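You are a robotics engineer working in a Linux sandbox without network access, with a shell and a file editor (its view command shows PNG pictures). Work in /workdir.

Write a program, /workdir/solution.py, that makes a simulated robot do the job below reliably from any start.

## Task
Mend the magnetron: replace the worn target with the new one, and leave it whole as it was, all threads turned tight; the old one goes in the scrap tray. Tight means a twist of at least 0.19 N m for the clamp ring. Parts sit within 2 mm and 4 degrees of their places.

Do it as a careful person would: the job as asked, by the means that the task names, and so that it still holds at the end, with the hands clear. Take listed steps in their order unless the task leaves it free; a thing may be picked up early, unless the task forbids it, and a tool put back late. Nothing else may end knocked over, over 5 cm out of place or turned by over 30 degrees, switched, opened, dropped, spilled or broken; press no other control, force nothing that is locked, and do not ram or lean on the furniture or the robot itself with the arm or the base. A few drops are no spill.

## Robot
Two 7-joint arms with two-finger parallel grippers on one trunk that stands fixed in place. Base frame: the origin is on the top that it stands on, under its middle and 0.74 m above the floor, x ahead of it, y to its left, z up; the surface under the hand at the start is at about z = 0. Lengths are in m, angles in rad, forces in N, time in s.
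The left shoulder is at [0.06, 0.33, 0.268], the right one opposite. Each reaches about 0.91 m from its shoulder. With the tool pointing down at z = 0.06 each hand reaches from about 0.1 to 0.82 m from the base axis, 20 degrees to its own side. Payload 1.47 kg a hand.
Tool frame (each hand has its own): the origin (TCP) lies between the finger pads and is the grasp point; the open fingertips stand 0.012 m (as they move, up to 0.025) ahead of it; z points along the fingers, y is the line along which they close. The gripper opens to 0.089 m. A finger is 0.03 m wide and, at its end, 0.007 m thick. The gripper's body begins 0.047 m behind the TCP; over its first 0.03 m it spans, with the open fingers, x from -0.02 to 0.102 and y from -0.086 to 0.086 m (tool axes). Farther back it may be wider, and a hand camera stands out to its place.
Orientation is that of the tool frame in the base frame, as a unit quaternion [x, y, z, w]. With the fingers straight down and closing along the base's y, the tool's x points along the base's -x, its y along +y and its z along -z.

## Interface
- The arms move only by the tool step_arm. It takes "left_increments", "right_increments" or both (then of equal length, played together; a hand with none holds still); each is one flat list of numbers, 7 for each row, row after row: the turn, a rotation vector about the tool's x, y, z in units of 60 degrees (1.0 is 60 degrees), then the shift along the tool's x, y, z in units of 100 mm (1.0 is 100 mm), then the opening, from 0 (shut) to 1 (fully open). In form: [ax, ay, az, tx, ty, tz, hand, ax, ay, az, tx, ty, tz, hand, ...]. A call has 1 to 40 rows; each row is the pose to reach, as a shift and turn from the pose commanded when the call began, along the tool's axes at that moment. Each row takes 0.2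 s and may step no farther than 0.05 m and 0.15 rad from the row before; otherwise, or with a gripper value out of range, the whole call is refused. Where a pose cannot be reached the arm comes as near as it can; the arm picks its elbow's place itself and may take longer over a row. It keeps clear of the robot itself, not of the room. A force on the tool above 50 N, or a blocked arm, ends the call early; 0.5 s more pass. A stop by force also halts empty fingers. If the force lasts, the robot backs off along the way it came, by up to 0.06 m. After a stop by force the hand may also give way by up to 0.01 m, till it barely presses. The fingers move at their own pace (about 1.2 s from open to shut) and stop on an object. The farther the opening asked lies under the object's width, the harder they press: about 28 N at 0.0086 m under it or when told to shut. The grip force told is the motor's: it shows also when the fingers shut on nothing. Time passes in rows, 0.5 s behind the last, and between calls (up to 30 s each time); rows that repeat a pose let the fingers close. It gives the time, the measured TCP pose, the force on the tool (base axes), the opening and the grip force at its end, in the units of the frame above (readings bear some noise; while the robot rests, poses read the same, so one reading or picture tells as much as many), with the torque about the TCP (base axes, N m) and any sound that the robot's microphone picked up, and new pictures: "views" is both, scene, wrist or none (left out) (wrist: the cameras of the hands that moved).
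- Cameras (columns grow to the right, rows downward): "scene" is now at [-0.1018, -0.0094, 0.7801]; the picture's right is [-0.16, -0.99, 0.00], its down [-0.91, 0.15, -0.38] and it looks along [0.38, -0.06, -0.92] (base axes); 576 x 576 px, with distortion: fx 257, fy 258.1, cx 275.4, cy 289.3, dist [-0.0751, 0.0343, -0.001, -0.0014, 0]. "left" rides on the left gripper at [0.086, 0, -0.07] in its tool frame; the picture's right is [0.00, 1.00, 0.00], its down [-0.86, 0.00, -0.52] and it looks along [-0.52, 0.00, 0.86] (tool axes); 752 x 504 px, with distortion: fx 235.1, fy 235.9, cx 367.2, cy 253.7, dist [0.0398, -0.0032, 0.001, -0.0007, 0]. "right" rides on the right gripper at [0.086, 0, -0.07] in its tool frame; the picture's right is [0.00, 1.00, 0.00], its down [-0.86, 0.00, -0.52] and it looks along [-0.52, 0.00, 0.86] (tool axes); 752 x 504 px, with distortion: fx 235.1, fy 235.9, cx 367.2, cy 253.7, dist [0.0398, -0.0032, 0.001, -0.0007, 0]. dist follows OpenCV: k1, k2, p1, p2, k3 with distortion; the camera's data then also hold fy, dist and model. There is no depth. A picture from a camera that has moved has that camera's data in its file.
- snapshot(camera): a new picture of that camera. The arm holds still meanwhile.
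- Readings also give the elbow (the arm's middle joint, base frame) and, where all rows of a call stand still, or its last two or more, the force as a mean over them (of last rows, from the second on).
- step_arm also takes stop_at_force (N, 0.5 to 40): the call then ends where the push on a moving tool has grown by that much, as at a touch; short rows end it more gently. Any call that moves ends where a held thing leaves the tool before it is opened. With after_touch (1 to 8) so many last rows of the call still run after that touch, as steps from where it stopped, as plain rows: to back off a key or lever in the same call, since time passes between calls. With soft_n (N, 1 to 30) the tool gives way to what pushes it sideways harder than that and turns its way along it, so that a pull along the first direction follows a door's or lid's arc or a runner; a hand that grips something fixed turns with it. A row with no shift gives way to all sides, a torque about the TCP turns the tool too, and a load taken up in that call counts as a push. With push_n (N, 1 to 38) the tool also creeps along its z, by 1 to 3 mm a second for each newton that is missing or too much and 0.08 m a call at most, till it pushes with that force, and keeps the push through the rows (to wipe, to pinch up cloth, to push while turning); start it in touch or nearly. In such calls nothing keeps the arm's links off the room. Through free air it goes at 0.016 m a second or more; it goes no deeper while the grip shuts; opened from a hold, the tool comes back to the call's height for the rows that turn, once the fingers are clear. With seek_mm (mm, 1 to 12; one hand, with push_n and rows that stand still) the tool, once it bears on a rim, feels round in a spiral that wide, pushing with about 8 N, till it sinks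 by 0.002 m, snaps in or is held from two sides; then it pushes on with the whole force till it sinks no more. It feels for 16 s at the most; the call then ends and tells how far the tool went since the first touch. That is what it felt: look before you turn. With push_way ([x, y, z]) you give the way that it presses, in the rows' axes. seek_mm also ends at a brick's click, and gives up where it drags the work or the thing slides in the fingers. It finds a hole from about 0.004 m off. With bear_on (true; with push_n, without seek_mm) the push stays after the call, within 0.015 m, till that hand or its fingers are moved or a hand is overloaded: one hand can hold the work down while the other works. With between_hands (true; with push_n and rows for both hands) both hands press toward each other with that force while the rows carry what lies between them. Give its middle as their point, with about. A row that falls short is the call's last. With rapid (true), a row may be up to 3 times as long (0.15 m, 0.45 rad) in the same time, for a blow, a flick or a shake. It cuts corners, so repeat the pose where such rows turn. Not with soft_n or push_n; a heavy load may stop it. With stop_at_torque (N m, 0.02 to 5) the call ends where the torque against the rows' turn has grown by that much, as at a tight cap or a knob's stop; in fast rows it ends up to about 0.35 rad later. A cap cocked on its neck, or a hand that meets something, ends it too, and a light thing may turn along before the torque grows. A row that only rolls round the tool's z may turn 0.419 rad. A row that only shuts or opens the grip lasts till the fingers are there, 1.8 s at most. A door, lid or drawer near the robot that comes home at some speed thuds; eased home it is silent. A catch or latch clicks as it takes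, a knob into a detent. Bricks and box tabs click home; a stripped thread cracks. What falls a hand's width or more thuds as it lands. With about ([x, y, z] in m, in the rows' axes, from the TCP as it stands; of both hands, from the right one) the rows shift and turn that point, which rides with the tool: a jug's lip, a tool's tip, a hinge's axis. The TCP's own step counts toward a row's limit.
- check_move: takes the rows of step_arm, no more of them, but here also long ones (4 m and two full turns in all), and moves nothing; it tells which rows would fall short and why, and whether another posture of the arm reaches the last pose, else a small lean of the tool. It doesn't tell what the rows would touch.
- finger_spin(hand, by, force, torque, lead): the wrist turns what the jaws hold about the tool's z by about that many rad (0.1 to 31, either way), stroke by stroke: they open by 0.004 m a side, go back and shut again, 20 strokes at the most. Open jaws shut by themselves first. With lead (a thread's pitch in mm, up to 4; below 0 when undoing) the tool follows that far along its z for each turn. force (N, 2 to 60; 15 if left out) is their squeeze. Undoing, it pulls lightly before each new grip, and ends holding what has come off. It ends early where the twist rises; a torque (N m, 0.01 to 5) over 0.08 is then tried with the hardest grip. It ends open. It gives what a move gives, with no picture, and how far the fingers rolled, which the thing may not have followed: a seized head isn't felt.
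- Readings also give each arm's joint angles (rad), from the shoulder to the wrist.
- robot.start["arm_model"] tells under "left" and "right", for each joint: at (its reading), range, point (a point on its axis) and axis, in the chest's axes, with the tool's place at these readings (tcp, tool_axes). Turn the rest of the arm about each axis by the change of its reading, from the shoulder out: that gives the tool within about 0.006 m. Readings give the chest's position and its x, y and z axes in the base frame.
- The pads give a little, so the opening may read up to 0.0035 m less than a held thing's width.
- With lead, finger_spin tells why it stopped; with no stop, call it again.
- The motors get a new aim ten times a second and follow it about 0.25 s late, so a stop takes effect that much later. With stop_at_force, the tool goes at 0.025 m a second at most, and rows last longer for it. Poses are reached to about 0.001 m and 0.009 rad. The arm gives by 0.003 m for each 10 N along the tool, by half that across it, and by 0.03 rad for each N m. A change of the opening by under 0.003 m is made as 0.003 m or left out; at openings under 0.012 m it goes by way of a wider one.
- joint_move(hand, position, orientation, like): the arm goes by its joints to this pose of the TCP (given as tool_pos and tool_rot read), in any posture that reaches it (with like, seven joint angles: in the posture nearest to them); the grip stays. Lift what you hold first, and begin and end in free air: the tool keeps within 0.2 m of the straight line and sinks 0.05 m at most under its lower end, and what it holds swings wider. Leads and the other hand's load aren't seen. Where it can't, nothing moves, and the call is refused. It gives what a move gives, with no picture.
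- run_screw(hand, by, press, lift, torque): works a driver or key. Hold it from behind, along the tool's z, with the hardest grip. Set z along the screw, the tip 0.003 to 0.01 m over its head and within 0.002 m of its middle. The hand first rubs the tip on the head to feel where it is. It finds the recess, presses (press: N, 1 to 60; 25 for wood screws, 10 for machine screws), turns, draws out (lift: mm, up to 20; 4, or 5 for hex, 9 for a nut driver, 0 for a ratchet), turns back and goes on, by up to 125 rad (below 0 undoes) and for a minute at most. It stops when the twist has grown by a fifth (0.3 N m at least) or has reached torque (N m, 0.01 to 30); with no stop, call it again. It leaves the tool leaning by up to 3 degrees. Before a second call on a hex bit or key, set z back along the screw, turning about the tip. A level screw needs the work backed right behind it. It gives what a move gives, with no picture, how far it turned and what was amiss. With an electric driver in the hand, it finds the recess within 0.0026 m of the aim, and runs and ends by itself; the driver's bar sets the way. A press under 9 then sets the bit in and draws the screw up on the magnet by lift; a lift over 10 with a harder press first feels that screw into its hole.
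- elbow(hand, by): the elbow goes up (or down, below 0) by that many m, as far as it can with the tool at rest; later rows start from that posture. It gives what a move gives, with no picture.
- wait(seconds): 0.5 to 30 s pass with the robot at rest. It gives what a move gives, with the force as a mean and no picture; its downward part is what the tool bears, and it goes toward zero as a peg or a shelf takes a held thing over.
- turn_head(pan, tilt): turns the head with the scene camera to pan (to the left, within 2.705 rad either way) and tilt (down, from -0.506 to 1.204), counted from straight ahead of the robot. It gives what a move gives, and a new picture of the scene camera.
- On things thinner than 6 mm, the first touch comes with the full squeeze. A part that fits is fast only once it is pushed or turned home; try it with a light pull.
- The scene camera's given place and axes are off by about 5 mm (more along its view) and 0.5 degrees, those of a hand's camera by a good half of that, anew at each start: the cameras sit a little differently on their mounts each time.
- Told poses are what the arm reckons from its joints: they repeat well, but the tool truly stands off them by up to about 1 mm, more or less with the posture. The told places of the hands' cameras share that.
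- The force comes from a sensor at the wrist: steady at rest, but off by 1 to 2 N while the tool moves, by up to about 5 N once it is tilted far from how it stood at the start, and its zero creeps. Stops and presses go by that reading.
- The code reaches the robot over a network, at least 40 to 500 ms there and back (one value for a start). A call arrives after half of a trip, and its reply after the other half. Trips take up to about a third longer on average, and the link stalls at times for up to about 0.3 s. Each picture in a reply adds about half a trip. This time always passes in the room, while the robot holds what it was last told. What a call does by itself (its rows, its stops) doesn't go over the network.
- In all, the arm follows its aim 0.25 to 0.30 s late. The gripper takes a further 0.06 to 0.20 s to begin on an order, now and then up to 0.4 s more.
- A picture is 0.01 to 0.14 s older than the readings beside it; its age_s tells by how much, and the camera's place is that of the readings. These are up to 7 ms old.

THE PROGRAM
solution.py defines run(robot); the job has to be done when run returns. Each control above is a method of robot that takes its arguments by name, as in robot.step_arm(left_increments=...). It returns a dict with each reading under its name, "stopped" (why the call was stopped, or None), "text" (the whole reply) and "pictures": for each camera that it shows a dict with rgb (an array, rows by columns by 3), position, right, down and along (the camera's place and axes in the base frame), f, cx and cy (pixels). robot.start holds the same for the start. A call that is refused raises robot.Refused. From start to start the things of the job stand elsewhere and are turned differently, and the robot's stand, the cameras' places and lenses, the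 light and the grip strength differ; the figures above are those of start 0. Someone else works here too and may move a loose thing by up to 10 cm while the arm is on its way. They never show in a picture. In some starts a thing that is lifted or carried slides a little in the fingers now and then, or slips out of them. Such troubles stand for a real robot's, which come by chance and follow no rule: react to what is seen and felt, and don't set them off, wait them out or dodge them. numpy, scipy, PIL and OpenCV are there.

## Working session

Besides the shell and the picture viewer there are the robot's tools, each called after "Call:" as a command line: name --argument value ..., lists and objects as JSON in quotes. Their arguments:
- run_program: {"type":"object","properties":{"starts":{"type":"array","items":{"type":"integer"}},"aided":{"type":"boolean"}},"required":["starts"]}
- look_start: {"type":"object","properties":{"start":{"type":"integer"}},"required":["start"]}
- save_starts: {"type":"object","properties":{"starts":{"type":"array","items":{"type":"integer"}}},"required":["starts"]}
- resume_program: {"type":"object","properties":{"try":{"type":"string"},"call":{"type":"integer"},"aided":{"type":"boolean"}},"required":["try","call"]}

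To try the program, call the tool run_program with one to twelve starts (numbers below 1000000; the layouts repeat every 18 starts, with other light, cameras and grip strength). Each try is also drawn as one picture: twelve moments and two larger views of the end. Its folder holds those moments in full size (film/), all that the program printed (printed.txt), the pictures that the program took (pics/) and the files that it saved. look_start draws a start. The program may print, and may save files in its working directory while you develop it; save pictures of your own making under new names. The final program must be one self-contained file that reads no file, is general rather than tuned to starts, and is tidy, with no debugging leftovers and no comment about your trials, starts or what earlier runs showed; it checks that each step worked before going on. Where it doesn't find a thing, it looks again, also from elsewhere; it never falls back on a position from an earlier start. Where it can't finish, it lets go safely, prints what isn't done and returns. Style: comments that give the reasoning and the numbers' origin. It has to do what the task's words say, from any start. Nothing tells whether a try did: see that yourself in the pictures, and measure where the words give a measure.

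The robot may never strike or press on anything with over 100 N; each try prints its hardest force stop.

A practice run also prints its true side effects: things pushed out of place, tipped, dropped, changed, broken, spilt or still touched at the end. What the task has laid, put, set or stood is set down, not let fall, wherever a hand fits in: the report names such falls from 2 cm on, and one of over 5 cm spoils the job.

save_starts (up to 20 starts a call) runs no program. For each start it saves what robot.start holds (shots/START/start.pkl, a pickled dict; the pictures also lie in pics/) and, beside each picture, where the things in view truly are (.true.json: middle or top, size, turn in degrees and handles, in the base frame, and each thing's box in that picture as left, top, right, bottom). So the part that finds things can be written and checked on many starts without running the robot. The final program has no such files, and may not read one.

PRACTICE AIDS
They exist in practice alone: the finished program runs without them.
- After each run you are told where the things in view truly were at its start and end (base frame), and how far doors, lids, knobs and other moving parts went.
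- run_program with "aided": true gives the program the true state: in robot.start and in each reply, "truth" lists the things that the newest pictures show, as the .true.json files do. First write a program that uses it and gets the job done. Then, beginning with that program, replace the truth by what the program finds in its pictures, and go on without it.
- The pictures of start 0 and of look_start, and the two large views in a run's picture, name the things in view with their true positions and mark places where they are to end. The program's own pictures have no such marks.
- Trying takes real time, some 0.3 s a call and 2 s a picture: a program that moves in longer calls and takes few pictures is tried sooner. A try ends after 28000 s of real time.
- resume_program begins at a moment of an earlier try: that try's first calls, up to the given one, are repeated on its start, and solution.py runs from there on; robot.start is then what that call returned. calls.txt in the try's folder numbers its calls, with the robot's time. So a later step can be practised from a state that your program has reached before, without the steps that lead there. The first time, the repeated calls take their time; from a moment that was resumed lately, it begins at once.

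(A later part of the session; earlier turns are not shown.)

```bash
cd /workdir && cat dev/p4_job.py
```

```text
# ---------------------------------------------------------------- the job

LEANS = (0.0, 0.15, -0.15, 0.3, -0.3)   # for tight places; at 0.3 a target is held by 4.5 mm only
POST = 0.018      # height of the post on which the new target lies
PITCH = 0.0012    # the ring's thread: 3 turns raise it by 3.5 mm
TIGHT = 0.29      # N m: half as much again as asked, and less than the ring comes with


class Job:
    def __init__(self, robot):
        self.robot = robot
        self.shield, self.ring, self.worn, self.new = parts = make_parts()
        self.room = Room(parts)
        self.arms = [Arm(robot, "left"), Arm(robot, "right")]
        self.main = None    # the arm that works at the magnetron
        self.arm = None     # the arm that is out
        self.yaws = None    # first, middle and last yaw of a stroke of the main arm's wrist there
        self.lost = set()   # parts that have to be searched for
        self.unscrewed = False
        self.failed = []    # poses from which a part could not be taken

    # ------------------------------------------------------------ finding things

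    def scene(self, pan=0.0):
        return View(self.robot.turn_head(pan=pan, tilt=1.2)["pictures"]["scene"])

    def survey(self):
        """Turns both arms away and finds leaflet, magnetron, tray and new target."""
        for arm in self.arms:
            # The hand is about to turn round: up over the leaflet, and back from the wall.
            arm.move(np.r_[min(arm.pose[0], 0.34), arm.pose[1], 0.42, arm.pose[3:]])
        views = []
        for arm in self.arms:
            arm.swing(READY)
            views.append(arm.look())
            arm.swing(FOLDING)
            arm.swing(FOLDED)
        for pan in (0.0, 0.5, -0.5):
            views.append(self.scene(pan))
            score, foot, angle = see_leaflet(views[-1])
            log("leaflet", score, foot, np.degrees(angle), true("leaflet"))  #DBG
            if score > 0.5:
                break
        self.room.leaflet = Frame(foot, turn(angle * UP))
        self.shield.place = self.find(self.shield, views, [self.shield.seat])
        self.room.cathode = level(self.shield.place, 0.0)
        self.ring.place, self.worn.place = self.room.seat(self.ring), self.room.seat(self.worn)
        self.find_tray(views, [0.25, 0.0], 0.6)
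        self.new.place = self.room.rest = self.find(self.new, views, [POST + self.new.height])
        self.main = max(self.arms, key=lambda arm: apart(arm.base, self.room.cathode))

    def find_tray(self, views, near, reach):
        score, middle, angle = max((see_tray(view, near, reach) for view in views), key=lambda seen: seen[0])
        log("tray", score, middle, np.degrees(angle), true("scrap tray"))  #DBG
        if score < 0.4:
            raise Trouble("the scrap tray is not in sight")
        # The tray's walls shift it by up to 8 mm in a near picture; that is no sign of a move.
        if self.room.tray is None or apart(middle, self.room.tray.place) > 0.015:
            self.room.tray = Frame(level(middle, 0.004), turn(angle * UP))

    def mistaken(self, view, part, place):
        """Whether a look-alike lies in that line of sight: a picture on the leaflet, or a part."""
        pixel = view.pixels(place)
        if self.room.backdrop(view.at_height(pixel, 0.0)[0], 0.0) > 0.01:
            return True
        return not part.hole and any(
            apart(view.at_height(pixel, other.place[2])[0], other.place) < other.radius + 0.005
            for other in self.room.parts if other is not part and other.place is not None)

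    def find(self, part, views, heights):
        """The place that looks most like the part in all views together."""
        best = (0.0, None)
        for view in views:
            for score, place in (found for z in heights for found in candidates(view, part, z)):
                if score > 0.5 and not self.mistaken(view, part, place):
                    # Things that merely share the colour score up to 0.45.
                    votes = [match_face(other, part, place, 0.015, [place[2]])[0] - 0.45 for other in views]
                    log("   candidate", part.name, place, round(score, 2), np.round(votes, 2))  #DBG
                    best = max(best, (np.sum(np.maximum(votes, 0)), place), key=lambda seen: seen[0])
        log("found", part.name, best, true(part))  #DBG
        if best[0] < 0.1:
            raise Lost(part, "is not in sight")
        return best[1]

    def search(self, part):
        """Looks for a part that is not where it was, from more and more places."""
        arm, views = self.arm, []
        heights = [part.height, part.seat, part.seat + part.height]
        arm.spread(OPEN)
        for y in (arm.pose[1], -0.25, 0.25, 0.0):
            try:
                self.go(np.array([0.3, np.clip(y, -0.3, 0.3), 0.3, 0.0, 0.0]))
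                views += [arm.look(), self.scene()]
                part.place = self.find(part, views, heights)
                break
            except Trouble:
                continue
        else:
            raise Trouble("the %s is nowhere in sight" % part.name)
        if self.yaws is not None:
            part.mounted = False
            if apart(part.place, self.room.cathode) < 0.03:
                self.go_over(self.at_seat(part))
                self.sight(part)
                part.mounted = bool(np.all(np.abs(part.place - self.room.seat(part)) < [0.003, 0.003, 0.005]))

    def measure(self, part, view, near, reach, spread, tag=""):
        """Fits the part's face within a reach of a place and a spread of its height; None if absent."""
        heights = near[2] + np.arange(-spread, spread + 1e-6, 0.003)
        score, place = match_face(view, part, near, reach, heights)
        fit = fit_face(view, part, place) if score > 0.5 else None
        log("   measure", tag, part.name, "score %.2f" % score, mm(place), fit and (mm(fit.place), np.degrees(fit.axis[:2]).round(1), round(fit.share, 2)), true(part))  #DBG
        dump(part, near, fit, tag)  #DBG
        return fit if fit and fit.share > 0.4 else None

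    def sight(self, part):
        """Looks from the hand at a loose part and notes its place."""
        view = self.arm.look()
        fit = self.measure(part, view, part.place, 0.02, 0.018, "sight")
        if fit is None:
            part.place = self.find(part, [view], [part.height, POST + part.height])
            return
        # The line of sight is surer than the distance, so the part is set on what it stands on.
        floors = np.array([self.room.tray.place[2] * self.room.in_tray(fit.place), POST])
        tops = self.room.cathode[2] + floors + part.height
        top = tops[np.argmin(np.abs(tops - fit.place[2]))]
        as_before = view.at_height(view.pixels(fit.place), part.place[2])[0]
        if self.arm.bias is None and apart(as_before, part.place) < 0.015:
            part.place = as_before
        elif abs(top - fit.place[2]) < 0.006:
            part.place = view.at_height(view.pixels(fit.place), top)[0]
        else:
            part.place = fit.place

    def gauge(self):
        """Looks at the part between the fingers and notes where it sits."""
        arm, part = self.arm, self.arm.held
        fit = self.measure(part, arm.look(), arm.tool.place + arm.tool.axes @ arm.hold, 0.01, 0.012, "gauge")
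        if fit:
            arm.hold = arm.tool.axes.T @ (fit.place - arm.tool.place)
            log("   hold", mm(arm.hold), "nominal", mm(hold_on(part, arm.pose[4])))  #DBG

    # ------------------------------------------------------------ carrying things

    def use(self, arm):
        """Brings that arm out, after turning the other away."""
        if self.arm is not arm:
            if self.arm:
                self.withdraw()
                self.arm.swing(FOLDING)
                self.arm.swing(FOLDED)
            self.arm = arm
            arm.swing(FOLDING)
            arm.swing(READY)

    def withdraw(self):
        self.go(np.r_[self.arm.base + [0.3, 0.0, 0.42], 0.0, 0.0])

    def route(self, goal, *beyond):
        """The first way to the goal that the arm can follow, and go on from; or None."""
        arm = self.arm
        opening = 2 * arm.held.radius if arm.held else arm.jaws
        straight = (arm.pose[0] + goal[0]) / 2
        for bow in [straight] + [x for x in (0.26, 0.32) if x > straight + 0.01]:
            way = self.room.way(arm.pose, goal, bow, opening, arm.held)
            if arm.reaches(way + list(beyond)):
                return way
        return None

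    def go(self, goal):
        way = self.route(goal)
        if way is None:
            raise Trouble("the %s arm finds no way" % self.arm.side)
        self.arm.travel(*way)

    def options(self, arm, part, place, lean):
        """Poses with room for the open hand round the part at that place, the roomiest first."""
        poses = [pose for pose in arm.grips(part, place, lean)
                 if not any(np.allclose(pose, other, atol=0.01) for other in self.failed)]
        if not poses:
            return []
        space = sum(self.room.lowest(poses, 2 * part.radius + 0.016, None, part, margin) < np.array(poses)[:, 2]
                    for margin in (0.004, 0.012, 0.025))
        return [poses[k] for k in np.argsort(-space, kind="stable") if space[k]]

    def plan(self, part, places, lean):
        """The first of the places that the arm gets to with the part, and its pose there; or None."""
        for place in places:
            for low in self.options(self.arm, part, place, lean):
                # 4 mm deeper, so that the pose isn't just at the limit.
                if self.route(raised(low, HOVER), raised(low, -0.004)):
                    return place, low
        return None

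    def take(self, part, arms, leans, places=None):
        """Picks the part up, if an arm and a lean get to it and on to one of the places."""
        for lean in leans:
            for arm in sorted(arms, key=lambda arm: arm is not self.arm):
                goals = [place for place in places or [] if self.options(arm, part, place, lean)]
                if (goals or not places) and self.options(arm, part, part.place, lean):
                    self.use(arm)
                    arm.spread(2 * part.radius + 0.02)
                    found = self.plan(part, [part.place], lean)
                    if found and (not places or self.plan(part, goals, lean)):
                        self.pick(part, found[1])
                        return True
        return False

    def fetch(self, part, places=None):
        """Gets a part into a hand that reaches one of the places, or else upright into the main hand.

        Where no hand gets to both, the part goes by way of the bench.
        """
        arms, leans = (self.arms, LEANS) if places else ([self.main], [0.0])
        if not self.take(part, arms, leans, places):
            spots = self.room.free_spots(part, self.arms, part.place)
            if not self.take(part, self.arms, LEANS, spots):
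                raise Trouble("neither arm reaches the %s" % part.name)
            self.put(spots)
            if not self.take(part, arms, leans, places):
                raise Trouble("neither arm gets the %s to its place" % part.name)

    def pick(self, part, low):
        """Takes a part up. A loose one may have been moved, so it is looked at down to the last."""
        arm, (yaw, lean) = self.arm, low[3:]
        self.go(raised(low, HOVER))
        arm.hold = hold_on(part, lean)
        # From here the fingertips are 8 mm above the part.
        over = part.height - part.tips + 0.008
        for slack in (0.02, 0.008):
            planned = part.place
            if not part.mounted:
                self.sight(part)
            if np.linalg.norm(part.place - planned) > slack:
                raise Trouble("the %s has been moved" % part.name)
            low = pose_for(part.place, yaw, lean, arm.hold)
            self.failed.append(low)
            arm.travel(raised(low, over), stop_at_force=6)
            self.failed.pop()
        self.failed.append(low)
        # Fingertips that meet the ground a little early are round the part all the same.
        if arm.move(low, step=0.004, stop_at_force=5) and arm.pose[2] > low[2] + 0.004:
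            raise Trouble("something is in the way at the %s" % part.name)
        arm.grip(part)
        self.failed.pop()
        self.lift()

    def lift(self):
        """Draws the gripped part 16 mm up: out of its seat, but not so high that a slip would matter."""
        arm = self.arm
        arm.move(raised(arm.pose, 0.016), step=0.003)
        arm.held.mounted = False

    def hover(self, places):
        """Carries the held part over the first of the places that is in reach."""
        arm, part = self.arm, self.arm.held
        found = self.plan(part, places, min(LEANS, key=lambda lean: abs(lean - arm.pose[4])))
        if found is None:
            raise Trouble("no place for the %s is in reach" % part.name)
        self.go(raised(found[1], HOVER))
        return found

    def put(self, places):
        """Sets the held part down at one of the places."""
        arm, part = self.arm, self.arm.held
        place, low = self.hover(places)
        # A part may slide down in the fingers by 8 mm; a touch from 15 mm up is something else.
        if arm.move(raised(low, 0.015), step=0.005, stop_at_force=4) or not arm.touch(0.025, 1.0):
            self.room.blocked.append(place)
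            raise Trouble("the %s can't be set down there" % part.name)
        part.place = level(arm.tool.place + arm.tool.axes @ arm.hold, place[2])
        arm.spread(2 * part.radius + 0.014)
        arm.travel(raised(low, HOVER), step=0.015)
        self.sight(part)

    def set_aside(self):
        part = self.arm.held
        self.put(self.room.free_spots(part, [self.arm, self.main], self.arm.pose))

    # ------------------------------------------------------------ work at the magnetron

    def at_seat(self, part, yaw=None):
        """The pose for gripping a part on the magnetron."""
        return pose_for(self.room.seat(part), self.yaws[1] if yaw is None else yaw, 0.0, hold_on(part, 0.0))

    def go_over(self, pose):
        self.use(self.main)
        self.go(raised(pose, TRAVEL - pose[2]))

    def feel_shield(self):
        """Sets the fingertips on the shield's 10 mm wide top and gives its height."""
        arm, opening = self.main, 0.041
        top = pose_for(self.room.seat(self.shield), self.yaws[1], 0.0, fingertips(opening) * UP)
        arm.travel(raised(top, 0.025))
        arm.spread(opening)
        arm.settle(raised(top, 0.012))
        if not arm.touch(0.018):
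            raise Lost(self.shield, "is not on the magnetron")
        return arm.tool.place[2] - fingertips(opening)

    def find_stroke(self):
        """Comes over the magnetron and finds a range of up to 120 degrees for the wrist there."""
        arm, shield = self.main, self.shield
        # At this yaw the camera and the open fingers are farthest from the other arm's base.
        best = np.sign(arm.base[1]) * np.pi / 4
        self.go_over(self.at_seat(shield, best))
        yaws = best + np.radians(13) * np.arange(-7, 8)
        free = [arm.reaches([self.at_seat(shield, yaw)]) for yaw in yaws]
        ranges = [yaws[[k, k + steps]] for steps in range(10, 3, -1)
                  for k in sorted(range(15 - steps), key=lambda k: abs(2 * k + steps - 14))
                  if all(free[k:k + steps + 1])]
        log("free yaws", np.degrees(yaws[free]))  #DBG
        if not ranges:
            raise Trouble("the wrist has no room to turn at the magnetron")
        # 5 degrees at either end are left to spare.
        return np.linspace(*(ranges[0] + np.radians([5, -5])), 3)

    def find_axis(self):
        """Finds the magnetron's axis and height in the main arm's own readings."""
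        arm, shield = self.main, self.shield
        self.room.cathode, self.yaws = level(shield.place, 0.0), None
        yaws = self.find_stroke()
        # The camera's error turns with the hand, so looks from two sides part it from the place.
        rows, seen = [], []
        for yaw in yaws[::2]:
            arm.travel(np.r_[self.room.cathode[:2], 0.18, yaw, 0.0], still=1)
            fit = self.measure(shield, arm.look(), self.room.seat(shield), 0.025, 0.015, "axis")
            if fit is None:
                raise Lost(shield, "is not where it seemed to be")
            rows.append(np.c_[np.eye(2), arm.tool.axes[:2, :2]])
            seen.append(fit.place[:2])
        self.room.cathode = level(np.linalg.solve(np.vstack(rows), np.concatenate(seen)), 0.0)
        self.yaws = yaws
        log("axis by sight", mm(self.room.cathode))  #DBG
        self.room.cathode[2] = self.feel_shield() - shield.seat
        # Fingers that shut on the shield draw the tool onto its axis, along their closing line.
        lines, offsets = [], []
        for yaw in yaws:
            self.reach_for(shield, yaw)
            arm.grip(shield)
            lines.append(arm.tool.axes[:2, 1])
            offsets.append(lines[-1] @ arm.tool.place[:2])
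            arm.spread(OPEN)
        self.room.cathode[:2] = np.linalg.lstsq(lines, offsets, rcond=None)[0]
        log("axis by touch", mm(self.room.cathode), mm(np.array(lines) @ self.room.cathode[:2] - offsets), np.degrees(self.yaws))  #DBG
        for part in (shield, self.ring, self.worn):
            part.place, part.mounted = self.room.seat(part), True

    def learn_bias(self, part):
        """Compares where the camera sees a mounted part with where it is known to be."""
        arm = self.main
        fit = self.measure(part, arm.look(), self.room.seat(part), 0.012, 0.015, "bias")
        if fit is None:
            raise Lost(part, "is not seen on the magnetron")
        miss = arm.tool.axes.T @ (fit.place - self.room.seat(part))
        arm.bias = miss if arm.bias is None else arm.bias + miss
        log("bias", part.name, mm(arm.bias))  #DBG

    def reach_for(self, part, yaw=None):
        """Puts the open fingers round a part on the magnetron."""
        arm, low = self.main, self.at_seat(part, yaw)
        over = raised(low, part.height - part.tips + 0.008)
        if self.arm is arm and apart(arm.pose, low) < 0.01:
            arm.travel(raised(arm.pose, max(over[2] - arm.pose[2], 0.0)))
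        else:
            self.go_over(low)
        arm.jaws = 2 * part.radius + 0.016
        arm.travel(raised(over, 0.005), still=3)
        arm.travel(low, step=0.004, stop_at_force=5)
        arm.hold = hold_on(part, 0.0)

    def clear_off(self, part):
        """Moves a part that has dropped onto the magnetron to the bench."""
        if apart(part.place, self.room.cathode) < 0.08:
            self.fetch(part)
            self.set_aside()

    def take_off_shield(self):
        if not self.shield.mounted:
            return self.clear_off(self.shield)
        self.reach_for(self.shield)
        self.learn_bias(self.shield)
        self.main.grip(self.shield)
        self.lift()
        self.set_aside()

    def take_off_ring(self):
        """Unscrews the right-hand thread stroke by stroke, with a light pull after each."""
        arm, ring = self.main, self.ring
        if not ring.mounted:
            return self.clear_off(ring)
        first, _, last = self.yaws
        self.reach_for(ring)
        if not self.unscrewed:
            self.learn_bias(ring)
        self.unscrewed = True
        start, rise = self.at_seat(ring, first), PITCH * (last - first) / (2 * np.pi)
        # Twice the thread's 3 turns, in case the fingers slip.
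        for stroke in range(int(12 * np.pi / (last - first))):
            start[2] = self.room.seat(ring)[2] + arm.hold[2] + min(stroke * rise, 3 * PITCH)
            arm.travel(start)
            arm.grip(ring)
            arm.move(start + [0, 0, 0.0016, last - first, 0])
            if not arm.move(raised(arm.pose, 0.008), step=0.001, stop_at_force=4):
                break
            arm.spread(2 * ring.radius + 0.012)
        else:
            raise Trouble("the clamp ring doesn't come loose")
        log("ring free after", stroke + 1)  #DBG
        ring.mounted = False
        self.set_aside()

    def tray_spots(self):
        """Places in the tray: its middle, or a little off where that is too near to a base."""
        tray = self.room.tray
        return [tray.place + tray.axes @ [x, y, self.worn.height]
                for x, y in ((0, 0), (0.008, 0.02), (0.008, -0.02), (-0.008, 0.02), (-0.008, -0.02))]

    def scrap_worn_target(self):
        self.fetch(self.worn, self.tray_spots())
        self.hover(self.tray_spots())
        self.find_tray([self.arm.look()], self.room.tray.place, 0.12)
        self.put(self.tray_spots())
        self.find_tray([self.arm.look()], self.room.tray.place, 0.12)
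        if not self.room.in_tray(self.worn.place, self.worn.radius - 0.006):
            raise Trouble("the worn target is not in the tray")

    def offer(self, part, rim):
        """Lowers a part onto the magnetron and feels round till it sinks; gives its height over its seat.

        Off the axis it bears at the height "rim" over its seat.
        """
        arm = self.main
        self.fetch(part)
        self.go_over(self.at_seat(part))
        arm.travel(raised(self.at_seat(part), rim + 0.014))
        self.gauge()
        low = pose_for(self.room.seat(part), self.yaws[1], 0.0, arm.hold)
        arm.settle(raised(low, rim + 0.004))
        arm.touch(rim + 0.008)
        log("   offered at", mm(arm.tool.place - low[:3]), true(part))  #DBG
        arm.move(arm.pose, still=3, push_n=5, seek_mm=3)
        log("   sought", mm(arm.tool.place - low[:3]))  #DBG
        self.gauge()
        gap = (arm.tool.place + arm.tool.axes @ arm.hold - self.room.seat(part))[2]
        log("   gap", mm(gap))  #DBG
        return gap

    def leave_on(self, part):
        part.place, part.mounted = self.room.seat(part), True
        self.main.spread(2 * part.radius + 0.014)

    def held_all_round(self):
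        """Whether the pocket's wall stops the target on all four sides."""
        arm, middle, pushes = self.main, self.main.pose, []
        for way in circle(4):
            arm.move(middle + np.r_[0.003 * way, 0, 0], step=0.001, still=1)
            pushes.append(-arm.force @ way)
        arm.move(middle, step=0.001)
        log("   pushes", np.round(pushes, 1))  #DBG
        return min(pushes[0] + pushes[2], pushes[1] + pushes[3]) > 5

    def fit_new_target(self):
        arm, new = self.main, self.new
        if self.offer(new, 0.002) > 0.004 or not self.held_all_round():
            raise Trouble("the new target doesn't go into its pocket")
        self.leave_on(new)
        arm.travel(raised(arm.pose, 0.012))
        fit = self.measure(new, arm.look(), self.room.seat(new), 0.008, 0.006, "seated")
        log("   target off by", fit and mm(arm.tool.axes.T @ (fit.place - self.room.seat(new))))  #DBG

    def fit_ring(self):
        arm, ring = self.main, self.ring
        first, middle, last = self.yaws
        if ring.mounted:
            self.reach_for(ring)
        elif self.offer(ring, 0.007) > 0.0053:
            raise Trouble("the clamp ring doesn't go onto its thread")
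        self.leave_on(ring)
        turned = 0.0
        for _ in range(int(12 * np.pi / (last - first))):
            start = raised(self.at_seat(ring, last), max(3 * PITCH - PITCH * turned / (2 * np.pi), 0.0))
            arm.travel(start)
            arm.grip(ring)
            stopped = arm.move(raised(start, -0.0016), start + [0, 0, -0.002, first - last, 0], stop_at_torque=0.15)
            turned += last - arm.pose[3]
            arm.spread(2 * ring.radius + 0.012)
            if stopped:
                break
        else:
            raise Trouble("the clamp ring doesn't get tight")
        log("   turned", np.degrees(turned), true(ring))  #DBG
        arm.travel(self.at_seat(ring, last))
        free = arm.twist
        arm.grip(ring)
        while arm.twist - free < TIGHT:
            if arm.pose[3] < first:
                raise Trouble("the clamp ring doesn't get tight")
            arm.move(arm.pose - [0, 0, 0, 0.05, 0], still=1)
        log("   twist", arm.twist - free, true(ring))  #DBG
        arm.spread(2 * ring.radius + 0.016)
        arm.travel(self.at_seat(ring))
        fit = self.measure(ring, arm.look(), self.room.seat(ring), 0.006, 0.003, "seated")
        log("   ring off by", fit and mm(fit.place - self.room.seat(ring)))  #DBG

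    def fit_shield(self):
        arm, shield = self.main, self.shield
        if shield.mounted:
            self.go_over(self.at_seat(shield))
        elif self.offer(shield, 0.045) > 0.006:
            raise Trouble("the shield doesn't go over the ring")
        self.leave_on(shield)
        arm.travel(raised(arm.pose, TRAVEL - arm.pose[2]), step=0.015)
        top = self.feel_shield()
        log("   shield proud by", mm(top - self.room.seat(shield)[2]))  #DBG
        while "heard" not in arm.text and arm.force[2] < 40:
            arm.move(raised(arm.pose, -0.001), still=1)
        log("   pressed", arm.force, "heard" in arm.text)  #DBG
        arm.move(raised(arm.pose, 0.03), step=0.005)
        top = self.feel_shield()
        log("   shield proud by", mm(top - self.room.seat(shield)[2]))  #DBG
        arm.travel(raised(arm.pose, 0.04))

    # ------------------------------------------------------------ the order of work

    def attempt(self, step):
        """Runs a step, and again after putting right what went wrong."""
        trouble = None
        for _ in range(8):
            log("==", step.__name__)  #DBG
            try:
                if trouble and self.arm:
                    self.let_go()
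                for part in list(self.lost):
                    self.search(part)
                    self.lost.remove(part)
                return step()
            except (Trouble, self.robot.Refused) as raised_now:
                log("!! TROUBLE", repr(raised_now), true(raised_now.part) if isinstance(raised_now, Lost) else "")  #DBG
                trouble = raised_now
                if isinstance(trouble, Lost) and self.arm:
                    self.lost.add(trouble.part)
        raise trouble

    def let_go(self):
        """Frees the hand: it backs up, and sets down what it holds."""
        arm = self.arm
        if not arm.held or arm.held.mounted:
            arm.spread(max(arm.opening, arm.jaws) + 0.012)
        arm.move(raised(arm.pose, np.clip(TRAVEL - arm.pose[2], 0.0, 0.07)), step=0.012)
        if arm.held:
            self.set_aside()


def run(robot):
    debug(robot)  #DBG
    job = Job(robot)
    steps = [(job.survey, "finding the parts"),
             (job.find_axis, "measuring the magnetron"),
             (job.take_off_shield, "taking the shield off"),
             (job.take_off_ring, "unscrewing the clamp ring"),
             (job.scrap_worn_target, "scrapping the worn target"),
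             (job.fit_new_target, "fitting the new target"),
             (job.fit_ring, "tightening the clamp ring"),
             (job.fit_shield, "pressing the shield home")]
    try:
        while steps:
            job.attempt(steps[0][0])
            steps.pop(0)
        job.withdraw()
    except (Trouble, robot.Refused) as trouble:
        print("Stopped: %s. Not done: %s." % (trouble, ", ".join(name for _, name in steps)))
```

```bash
cd /workdir && cat dev/v2/p0_head.py | sed -n 15,100p; cat dev/v2/p1_view.py dev/v2/p2_find.py
```

```text
import numpy as np
from scipy.optimize import least_squares
from scipy.spatial.transform import Rotation

UP = np.array([0.0, 0.0, 1.0])
COPPER, BRASS = (0, 39), (31, 62)   # hues in degrees
Frame = namedtuple("Frame", "place axes")


class Trouble(Exception):
    """A step didn't work."""


class Lost(Trouble):
    """The part is not in the fingers, or not where it was thought to be."""

    def __init__(self, part, how):
        super().__init__("the %s %s" % (part.name, how))
        self.part = part


@dataclass(eq=False)
class Part:
    """One of the four round parts."""
    name: str
    radius: float
    hole: float       # radius of the opening in its top; 0 for a disc
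    bore: float       # radius of the opening in its underside
    height: float
    tips: float       # how far above its underside the fingertips end when they grip it
    seat: float       # height of its centre on the magnetron
    hues: tuple       # of its top, in degrees
    grey: bool = False          # all but its top is bare steel
    mounted: bool = True
    place: np.ndarray = None    # its centre
    axis: np.ndarray = None     # the way its top faces

    def stature(self, axis):
        """Height of its centre over the ground that it rests on with that axis."""
        return self.radius * np.hypot(*axis[:2]) + self.height / 2 * abs(axis[2])


def make_parts():
    """Sizes and colours as measured on the parts.

    The pocket is 2 mm deep, so the fingertips stay 3 mm above a target's underside.
    """
    return (Part("shield", 0.029, 0.019, 0.0268, 0.050, 0.020, 0.110, COPPER, grey=True),
            Part("ring", 0.0245, 0.0178, 0.0222, 0.018, 0.003, 0.121, BRASS),
            Part("worn target", 0.019, 0.0, 0.0, 0.010, 0.003, 0.123, COPPER),
            Part("new target", 0.019, 0.0, 0.0, 0.010, 0.003, 0.123, COPPER, mounted=False))


def unit(vectors):
    return vectors / np.linalg.norm(vectors, axis=-1, keepdims=True)


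def turn(vector):
    return cv2.Rodrigues(np.asarray(vector, float))[0]


def heading(angle):
    return np.array([np.cos(angle), np.sin(angle), 0.0])


def apart(a, b):
    """Distance as seen from above."""
    return np.linalg.norm(np.asarray(a)[..., :2] - np.asarray(b)[..., :2], axis=-1)


def level(point, z):
    return np.array([point[0], point[1], z])


def circle(count):
    return np.array([heading(a) for a in np.linspace(0, 2 * np.pi, count, endpoint=False)])


def square(half, step):
    """A level grid of offsets, as rows by columns by 3."""
    ticks = np.arange(-round(half / step), round(half / step) + 1) * step
    x, y = np.meshgrid(ticks, ticks, indexing="ij")
    return np.stack([x, y, 0 * x], -1)


# ---------------------------------------------------------------- seeing

def told_camera(picture):
    return Frame(np.array(picture["position"], float),
                 np.array([picture["right"], picture["down"], picture["along"]], float).T)


SIG, EPS = 1.0, 2.0


class View:
    """One picture with its camera: maps between pixels and the base frame."""

    def __init__(self, picture, camera=None):
        self.place, self.axes = camera or told_camera(picture)
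        self.lens = np.array([[picture["f"], 0, picture["cx"]],
                              [0, picture.get("fy", picture["f"]), picture["cy"]], [0, 0, 1.0]])
        self.dist = np.array(picture.get("dist", np.zeros(5)), float)
        # Bench, wall and floor are all grey, so the median colour is the camera's cast.
        rgb = cv2.GaussianBlur(np.asarray(picture["rgb"], np.float32) / 255, (0, 0), 0.7)
        lit = rgb[(rgb.min(2) > 0.2) & (rgb.max(2) < 0.95) & (rgb.min(2) > 0.7 * rgb.max(2))]
        if len(lit):
            rgb = rgb / np.median(lit / lit[:, 1:2], axis=0).astype(np.float32)
        self.lab = cv2.cvtColor(np.clip(rgb, 0, 1), cv2.COLOR_RGB2Lab)
        self.hue, self.colour, value = cv2.split(cv2.cvtColor(rgb, cv2.COLOR_RGB2HSV))
        # Edges as doubled angles, so that steps of either sign add up. Their length nears 1 where
        # they stand out of the picture's grain.
        dx, dy = (cv2.Sobel(self.lab, -1, *order, scale=1 / 8) for order in ((1, 0), (0, 1)))
        slopes = np.dstack([term.sum(2) for term in (dx * dx - dy * dy, 2 * dx * dy, dx * dx + dy * dy)])
        slopes = cv2.GaussianBlur(slopes, (0, 0), SIG)
        self.edges = slopes[..., :2] / (slopes[..., 2:] + EPS + 3 * np.median(slopes[..., 2]))
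        # Brightness is counted against the bench, the commonest grey in front of the robot.
        bench = square(0.2, 0.01) * [0.6, 2.0, 0] + [0.24, 0.0, 0.0]
        seen = self.sample(np.dstack([value, self.colour]), bench).reshape(-1, 2)
        greys = seen[(seen[:, 1] < 0.15) & (seen[:, 0] > 0.15), 0]
        self.masks = {}
        self.light = value / (np.percentile(greys, 40) if len(greys) > 30 else np.median(value))

    def pixels(self, points):
        """Pixels of base-frame points; what lies behind the lens falls far off the picture."""
        local = (np.asarray(points) - self.place) @ self.axes
        depth = np.maximum(local[..., 2], 1e-3)
        x, y = np.clip(local[..., 0] / depth, -2, 2), np.clip(local[..., 1] / depth, -2, 2)
        k1, k2, p1, p2, k3 = self.dist
        r2 = x * x + y * y
        gain = 1 + r2 * (k1 + r2 * (k2 + r2 * k3))
        u = x * gain + 2 * p1 * x * y + p2 * (r2 + 2 * x * x)
        v = y * gain + p1 * (r2 + 2 * y * y) + 2 * p2 * x * y
        uv = np.stack([u * self.lens[0, 0] + self.lens[0, 2], v * self.lens[1, 1] + self.lens[1, 2]], -1)
        return np.where(local[..., 2:] > 1e-3, uv, -1e4)

    def sights(self, pixels):
        """Directions of pixels in the camera's axes."""
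        flat = cv2.undistortPoints(np.array(pixels, float).reshape(-1, 1, 2), self.lens, self.dist)
        return np.c_[flat.reshape(-1, 2), np.ones(len(flat))]

    def at_height(self, pixels, z):
        """Where the pixels' rays meet the level z."""
        rays = self.sights(pixels) @ self.axes.T
        return self.place + rays * ((z - self.place[2]) / np.minimum(rays[:, 2], -1e-3))[:, None]

    def sample(self, image, points):
        """Values of an image of this view at base-frame points; NaN outside of it."""
        uv = self.pixels(points)
        flat = uv.reshape(-1, 2).astype(np.float32)
        grid = np.resize(flat, (-(-len(flat) // 1024), 1024, 2))
        values = cv2.remap(image, grid, None, cv2.INTER_LINEAR, borderValue=(np.nan,) * 4)
        return values.reshape((-1,) + image.shape[2:])[:len(flat)].reshape(uv.shape[:-1] + image.shape[2:])

    def looks_like(self, part):
        """Mask of the pixels in the colour of the part's top. Mirroring a lamp, it pales and reddens."""
        lowest = part.hues[0] - np.interp(self.light, [1.4, 1.8], [0, 25])
        return np.float32(((self.hue - lowest) % 360 <= part.hues[1] - lowest)
                          & (self.colour > np.interp(self.light, [0.7, 1.5], [0.22, 0.05])))

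    def steel(self):
        return np.float32(self.colour < 0.3)

    def bench(self):
        """Mask of bare bench, shaded or lit."""
        return np.float32((self.colour < 0.2) & (self.light > 0.45) & (self.light < 1.35))

    def grain(self, point):
        """The width of a pixel at that point."""
        return np.linalg.norm(point - self.place) / self.lens[0, 0]


def best_box(view, image, middle, reach, z, angles, kernel):
    """Slides and turns a kernel (cells of 4 mm) over the picture, flattened onto the level z."""
    best = (-np.inf, None, None)
    for angle in angles:
        cells = level(middle, z) + square(reach, 0.004) @ turn(angle * UP).T
        flat = np.nan_to_num(view.sample(image, cells))
        score = cv2.filter2D(flat, -1, kernel, borderType=cv2.BORDER_CONSTANT)
        at = np.unravel_index(np.argmax(score), score.shape)
        if score[at] > best[0]:
            best = (float(score[at]), level(cells[at], 0.0), angle)
    return best


def see_tray(view, near, reach):
    """Score, middle and heading of the red 100 x 130 mm tray. What hides it counts as neither."""
    red = ((view.hue > 335) | (view.hue < 9)) & (view.colour > 0.45)
    return best_box(view, np.float32(red) - view.bench(), near, reach + 0.08, 0.016,
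                    np.radians(np.arange(-90, 90, 10)), np.full((25, 33), 1 / (25 * 33), np.float32))


def see_leaflet(view):
    """Score, middle and heading of the leaflet's foot: 420 mm of white with bench before it.

    Bench beside its ends tells it from the foot of the wall.
    """
    kernel = np.zeros((13, 125), np.float32)
    kernel[7:10, 10:-10] = 1 / (3 * 105)
    kernel[:5, 10:-10] = -1 / (5 * 105)
    kernel[5:9, :7] = kernel[5:9, -7:] = -0.5 / (4 * 14)
    white = np.float32((view.light > 1.35) & (view.colour < 0.3))
    score, foot, angle = best_box(view, white - view.bench(), [0.3, 0.0], 0.64, 0.0,
                                  np.radians(np.arange(-44, 45, 2)), kernel)
    return score / 2.5, foot, angle


def spokes(axis, count):
    """Directions all round an axis."""
    first = unit(np.cross([0.6, 0.64, 0.48], axis))
    return circle(count) @ [first, np.cross(axis, first), axis]


def outline(part, axis, eye, count, whole=True):
    """The part's visible edges as points and tangents; eye and points count from its centre."""
    ways = spokes(axis, count)
    tangents = np.cross(axis, ways)
    front = axis * np.sign(axis @ eye) * part.height / 2
    mouth, throat = (part.hole, part.bore) if axis @ eye > 0 else (part.bore, part.hole)
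    side = ways @ eye > part.radius
    face = np.full(count, abs(axis @ eye) > part.height / 2 + 0.08 * np.linalg.norm(eye))
    far = -front + throat * ways
    crossing = far + (eye - far) * part.height / (abs(axis @ eye) + part.height / 2)
    through = np.linalg.norm(crossing - front, axis=1) < mouth - 0.002
    rims = [(front + part.radius * ways, side | face), (front + mouth * ways, face & (mouth > 0))]
    if whole:
        rims += [(-front + part.radius * ways, side), (far, through & face)]
    points = [rim[seen] for rim, seen in rims]
    along = [tangents[seen] for _, seen in rims]
    lines = int(count * part.height * np.linalg.norm(np.cross(axis, unit(eye))) / (2 * np.pi * part.radius))
    if whole and lines and side.any():
        flat = eye - axis * (axis @ eye)
        k = part.radius / np.linalg.norm(flat)
        for sign in (-1, 1):
            way = k * unit(flat) + sign * np.sqrt(1 - k * k) * np.cross(axis, unit(flat))
            points.append(np.outer((np.arange(lines) + 0.5) / lines * 2 - 1, front) + part.radius * way)
            along.append(np.tile(axis, (lines, 1)))
    return np.vstack(points), np.vstack(along)


def colour_share(view, part, axis, places):
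    """How much of the part's visible face and side has the right colour, at each of the places."""
    eye = view.place - places.mean(0)
    ways = spokes(axis, 16)
    top = axis @ eye > 0
    mouth = (part.hole if top else part.bore) or 0.3 * part.radius
    face = axis * np.sign(axis @ eye) * part.height / 2 + ways * (mouth + part.radius) / 2
    side = ways * part.radius
    face_area = np.pi * (part.radius ** 2 - mouth ** 2) * abs(axis @ unit(eye)) / 16
    side_areas = np.maximum(ways @ unit(eye), 0) * part.height * 2 * np.pi * part.radius / 16
    if part not in view.masks: view.masks[part] = view.looks_like(part), view.steel()
    tint, steel = view.masks[part]
    shares = [view.sample(tint if top or not part.grey else steel, places[:, None] + face),
              view.sample(steel if part.grey else tint, places[:, None] + side)]
    areas = np.r_[np.full(16, face_area * 2), side_areas]
    return np.nan_to_num(np.hstack(shares)) @ areas / areas.sum()


def scores(view, part, axis, places):
    """How well the part's outline lies on edges of the picture, at each of some near places."""
    middle = places.mean(0)
    points, along = outline(part, axis, view.place - middle, 32)
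    u, v = unit(view.pixels(middle + points + 1e-4 * along) - view.pixels(middle + points) + 1e-9).T
    edges = np.nan_to_num(view.sample(view.edges, places[:, None] + points))
    return (edges * np.c_[v * v - u * u, -2 * u * v]).sum(2).mean(1) * colour_share(view, part, axis, places)


def stances(part, tilts=0):
    """The ways in which a part's axis can point: on an end, on an end but propped, or on its side."""
    ends = [UP, *unit(UP + 0.35 * circle(tilts))] if tilts else [UP]
    return ends + [-axis for axis in ends] + list(circle(24)) if part.hole else ends + list(circle(24)[:12])


Fit = namedtuple("Fit", "score place axis")


def match(view, part, near, reach, axes, floors):
    """Slides the part over the picture, resting on each floor with each axis. Best matches first."""
    found = []
    for axis in axes:
        fits = []
        for floor in floors:
            middle = view.at_height(view.pixels(near), floor + part.stature(axis))[0]
            places = middle + square(reach, max(1.5 * view.grain(middle), reach / 12)).reshape(-1, 3)
            score = scores(view, part, axis, places)
            fits.append(Fit(float(score.max()), places[np.argmax(score)], axis))
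        found.append(max(fits, key=lambda fit: fit.score))
    return sorted(found, key=lambda fit: -fit.score)


def refine(view, part, place, axis, whole=True):
    """Fits the part to the edges near its outline. Its size gives the distance."""
    start = place
    for window in (4.0, 3.0, 2.5, 2.0, 1.5):
        points, along = outline(part, axis, view.place - place, 72, whole)
        across = unit(np.cross(along, view.place - place - points))
        grain = np.linalg.norm(view.place - place - points, axis=1, keepdims=True) / view.lens[0, 0]
        offsets = np.arange(-window, window + 0.01, 0.25)
        profile = view.sample(view.lab, place + points[:, None] + (across * grain)[:, None] * offsets[:, None])
        edge = np.linalg.norm(np.nan_to_num(profile[:, 4:] - profile[:, :-4]), axis=-1)
        before, peak, after = edge[:, :-2], edge[:, 1:-1], edge[:, 2:]
        shifts = offsets[3:-3] + 0.125 * (before - after) / np.minimum(before - 2 * peak + after, -1e-6)
        worth = ((peak > 1.5) & (peak >= before) & (peak >= after)) * np.sqrt(peak) / (1 + (shifts / window) ** 2)
        shifts, good = shifts[np.arange(len(points)), np.argmax(worth, axis=1)], worth.max(1) > 0
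        moves = np.c_[across, np.cross(points, across)] / grain

        def residuals(x):
            return np.r_[(moves @ x - shifts)[good] / 0.4, (place + x[:3] - start) / 0.02, x[3:] / 0.1]

        x = least_squares(residuals, np.zeros(6), loss="cauchy", x_scale=0.01).x
        place, axis = place + x[:3], turn(x[3:]) @ axis
    share = np.mean(good & (np.abs(moves @ x - shifts) < 0.8))
    return Fit(share * colour_share(view, part, axis, place[None])[0] * right_end(view, part, place, axis), place, axis)


def right_end(view, part, place, axis):
    """How well the end in view tells a ring's top, one flat face, from the thin rim of its underside."""
    facing = axis @ unit(view.place - place)
    if not part.hole or abs(facing) < 0.5:
        return 1.0
    end, ways = place + np.sign(facing) * axis * part.height / 2, spokes(axis, 32)
    across = [view.sample(view.lab, end + ways * radius)
              for radius in np.linspace(part.hole + 0.0022, part.radius - 0.0015, 4)]
    # Across the face the colour changes by about 5 Lab units, across the rim by 30.
    flat = np.linalg.norm(np.ptp(np.nan_to_num(across), axis=0), axis=1) < 14
    return np.mean(flat == (facing > 0))


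def candidates(view, part, floor, axes):
    """The best match in each 40 mm tile of the bench that shows a sign of the part.

    The sign is its colour, or for a grey part an edge amid bare bench.
    """
    tiles = (square(0.8, 0.04) + [0.3, 0.0, floor + part.height / 2]).reshape(-1, 3)
    tiles = tiles[(tiles[:, 0] > -0.05) & (tiles[:, 0] < 0.5)]
    edges = np.linalg.norm(view.edges, axis=2) > 0.5
    bare = view.bench() * ~edges
    def share(image, offsets):
        return np.nan_to_num(view.sample(np.float32(image), tiles[:, None] + offsets.reshape(-1, 3))).mean(1)
    if part.grey:
        signs = (share(edges, square(0.036, 0.003)) > 0.08) & (share(bare, square(0.06, 0.005)) > 0.25)
    else:
        signs = share(view.looks_like(part), square(0.036, 0.003)) > 0.04
    found = [match(view, part, tile, 0.02, axes, [floor])[0] for tile in tiles[signs]]
    if part.grey:
        found = [f._replace(score=f.score * np.sqrt(np.nan_to_num(view.sample(bare, f.place + 0.045 * spokes(unit(view.place - f.place), 32))).mean())) for f in found]
    return found
```

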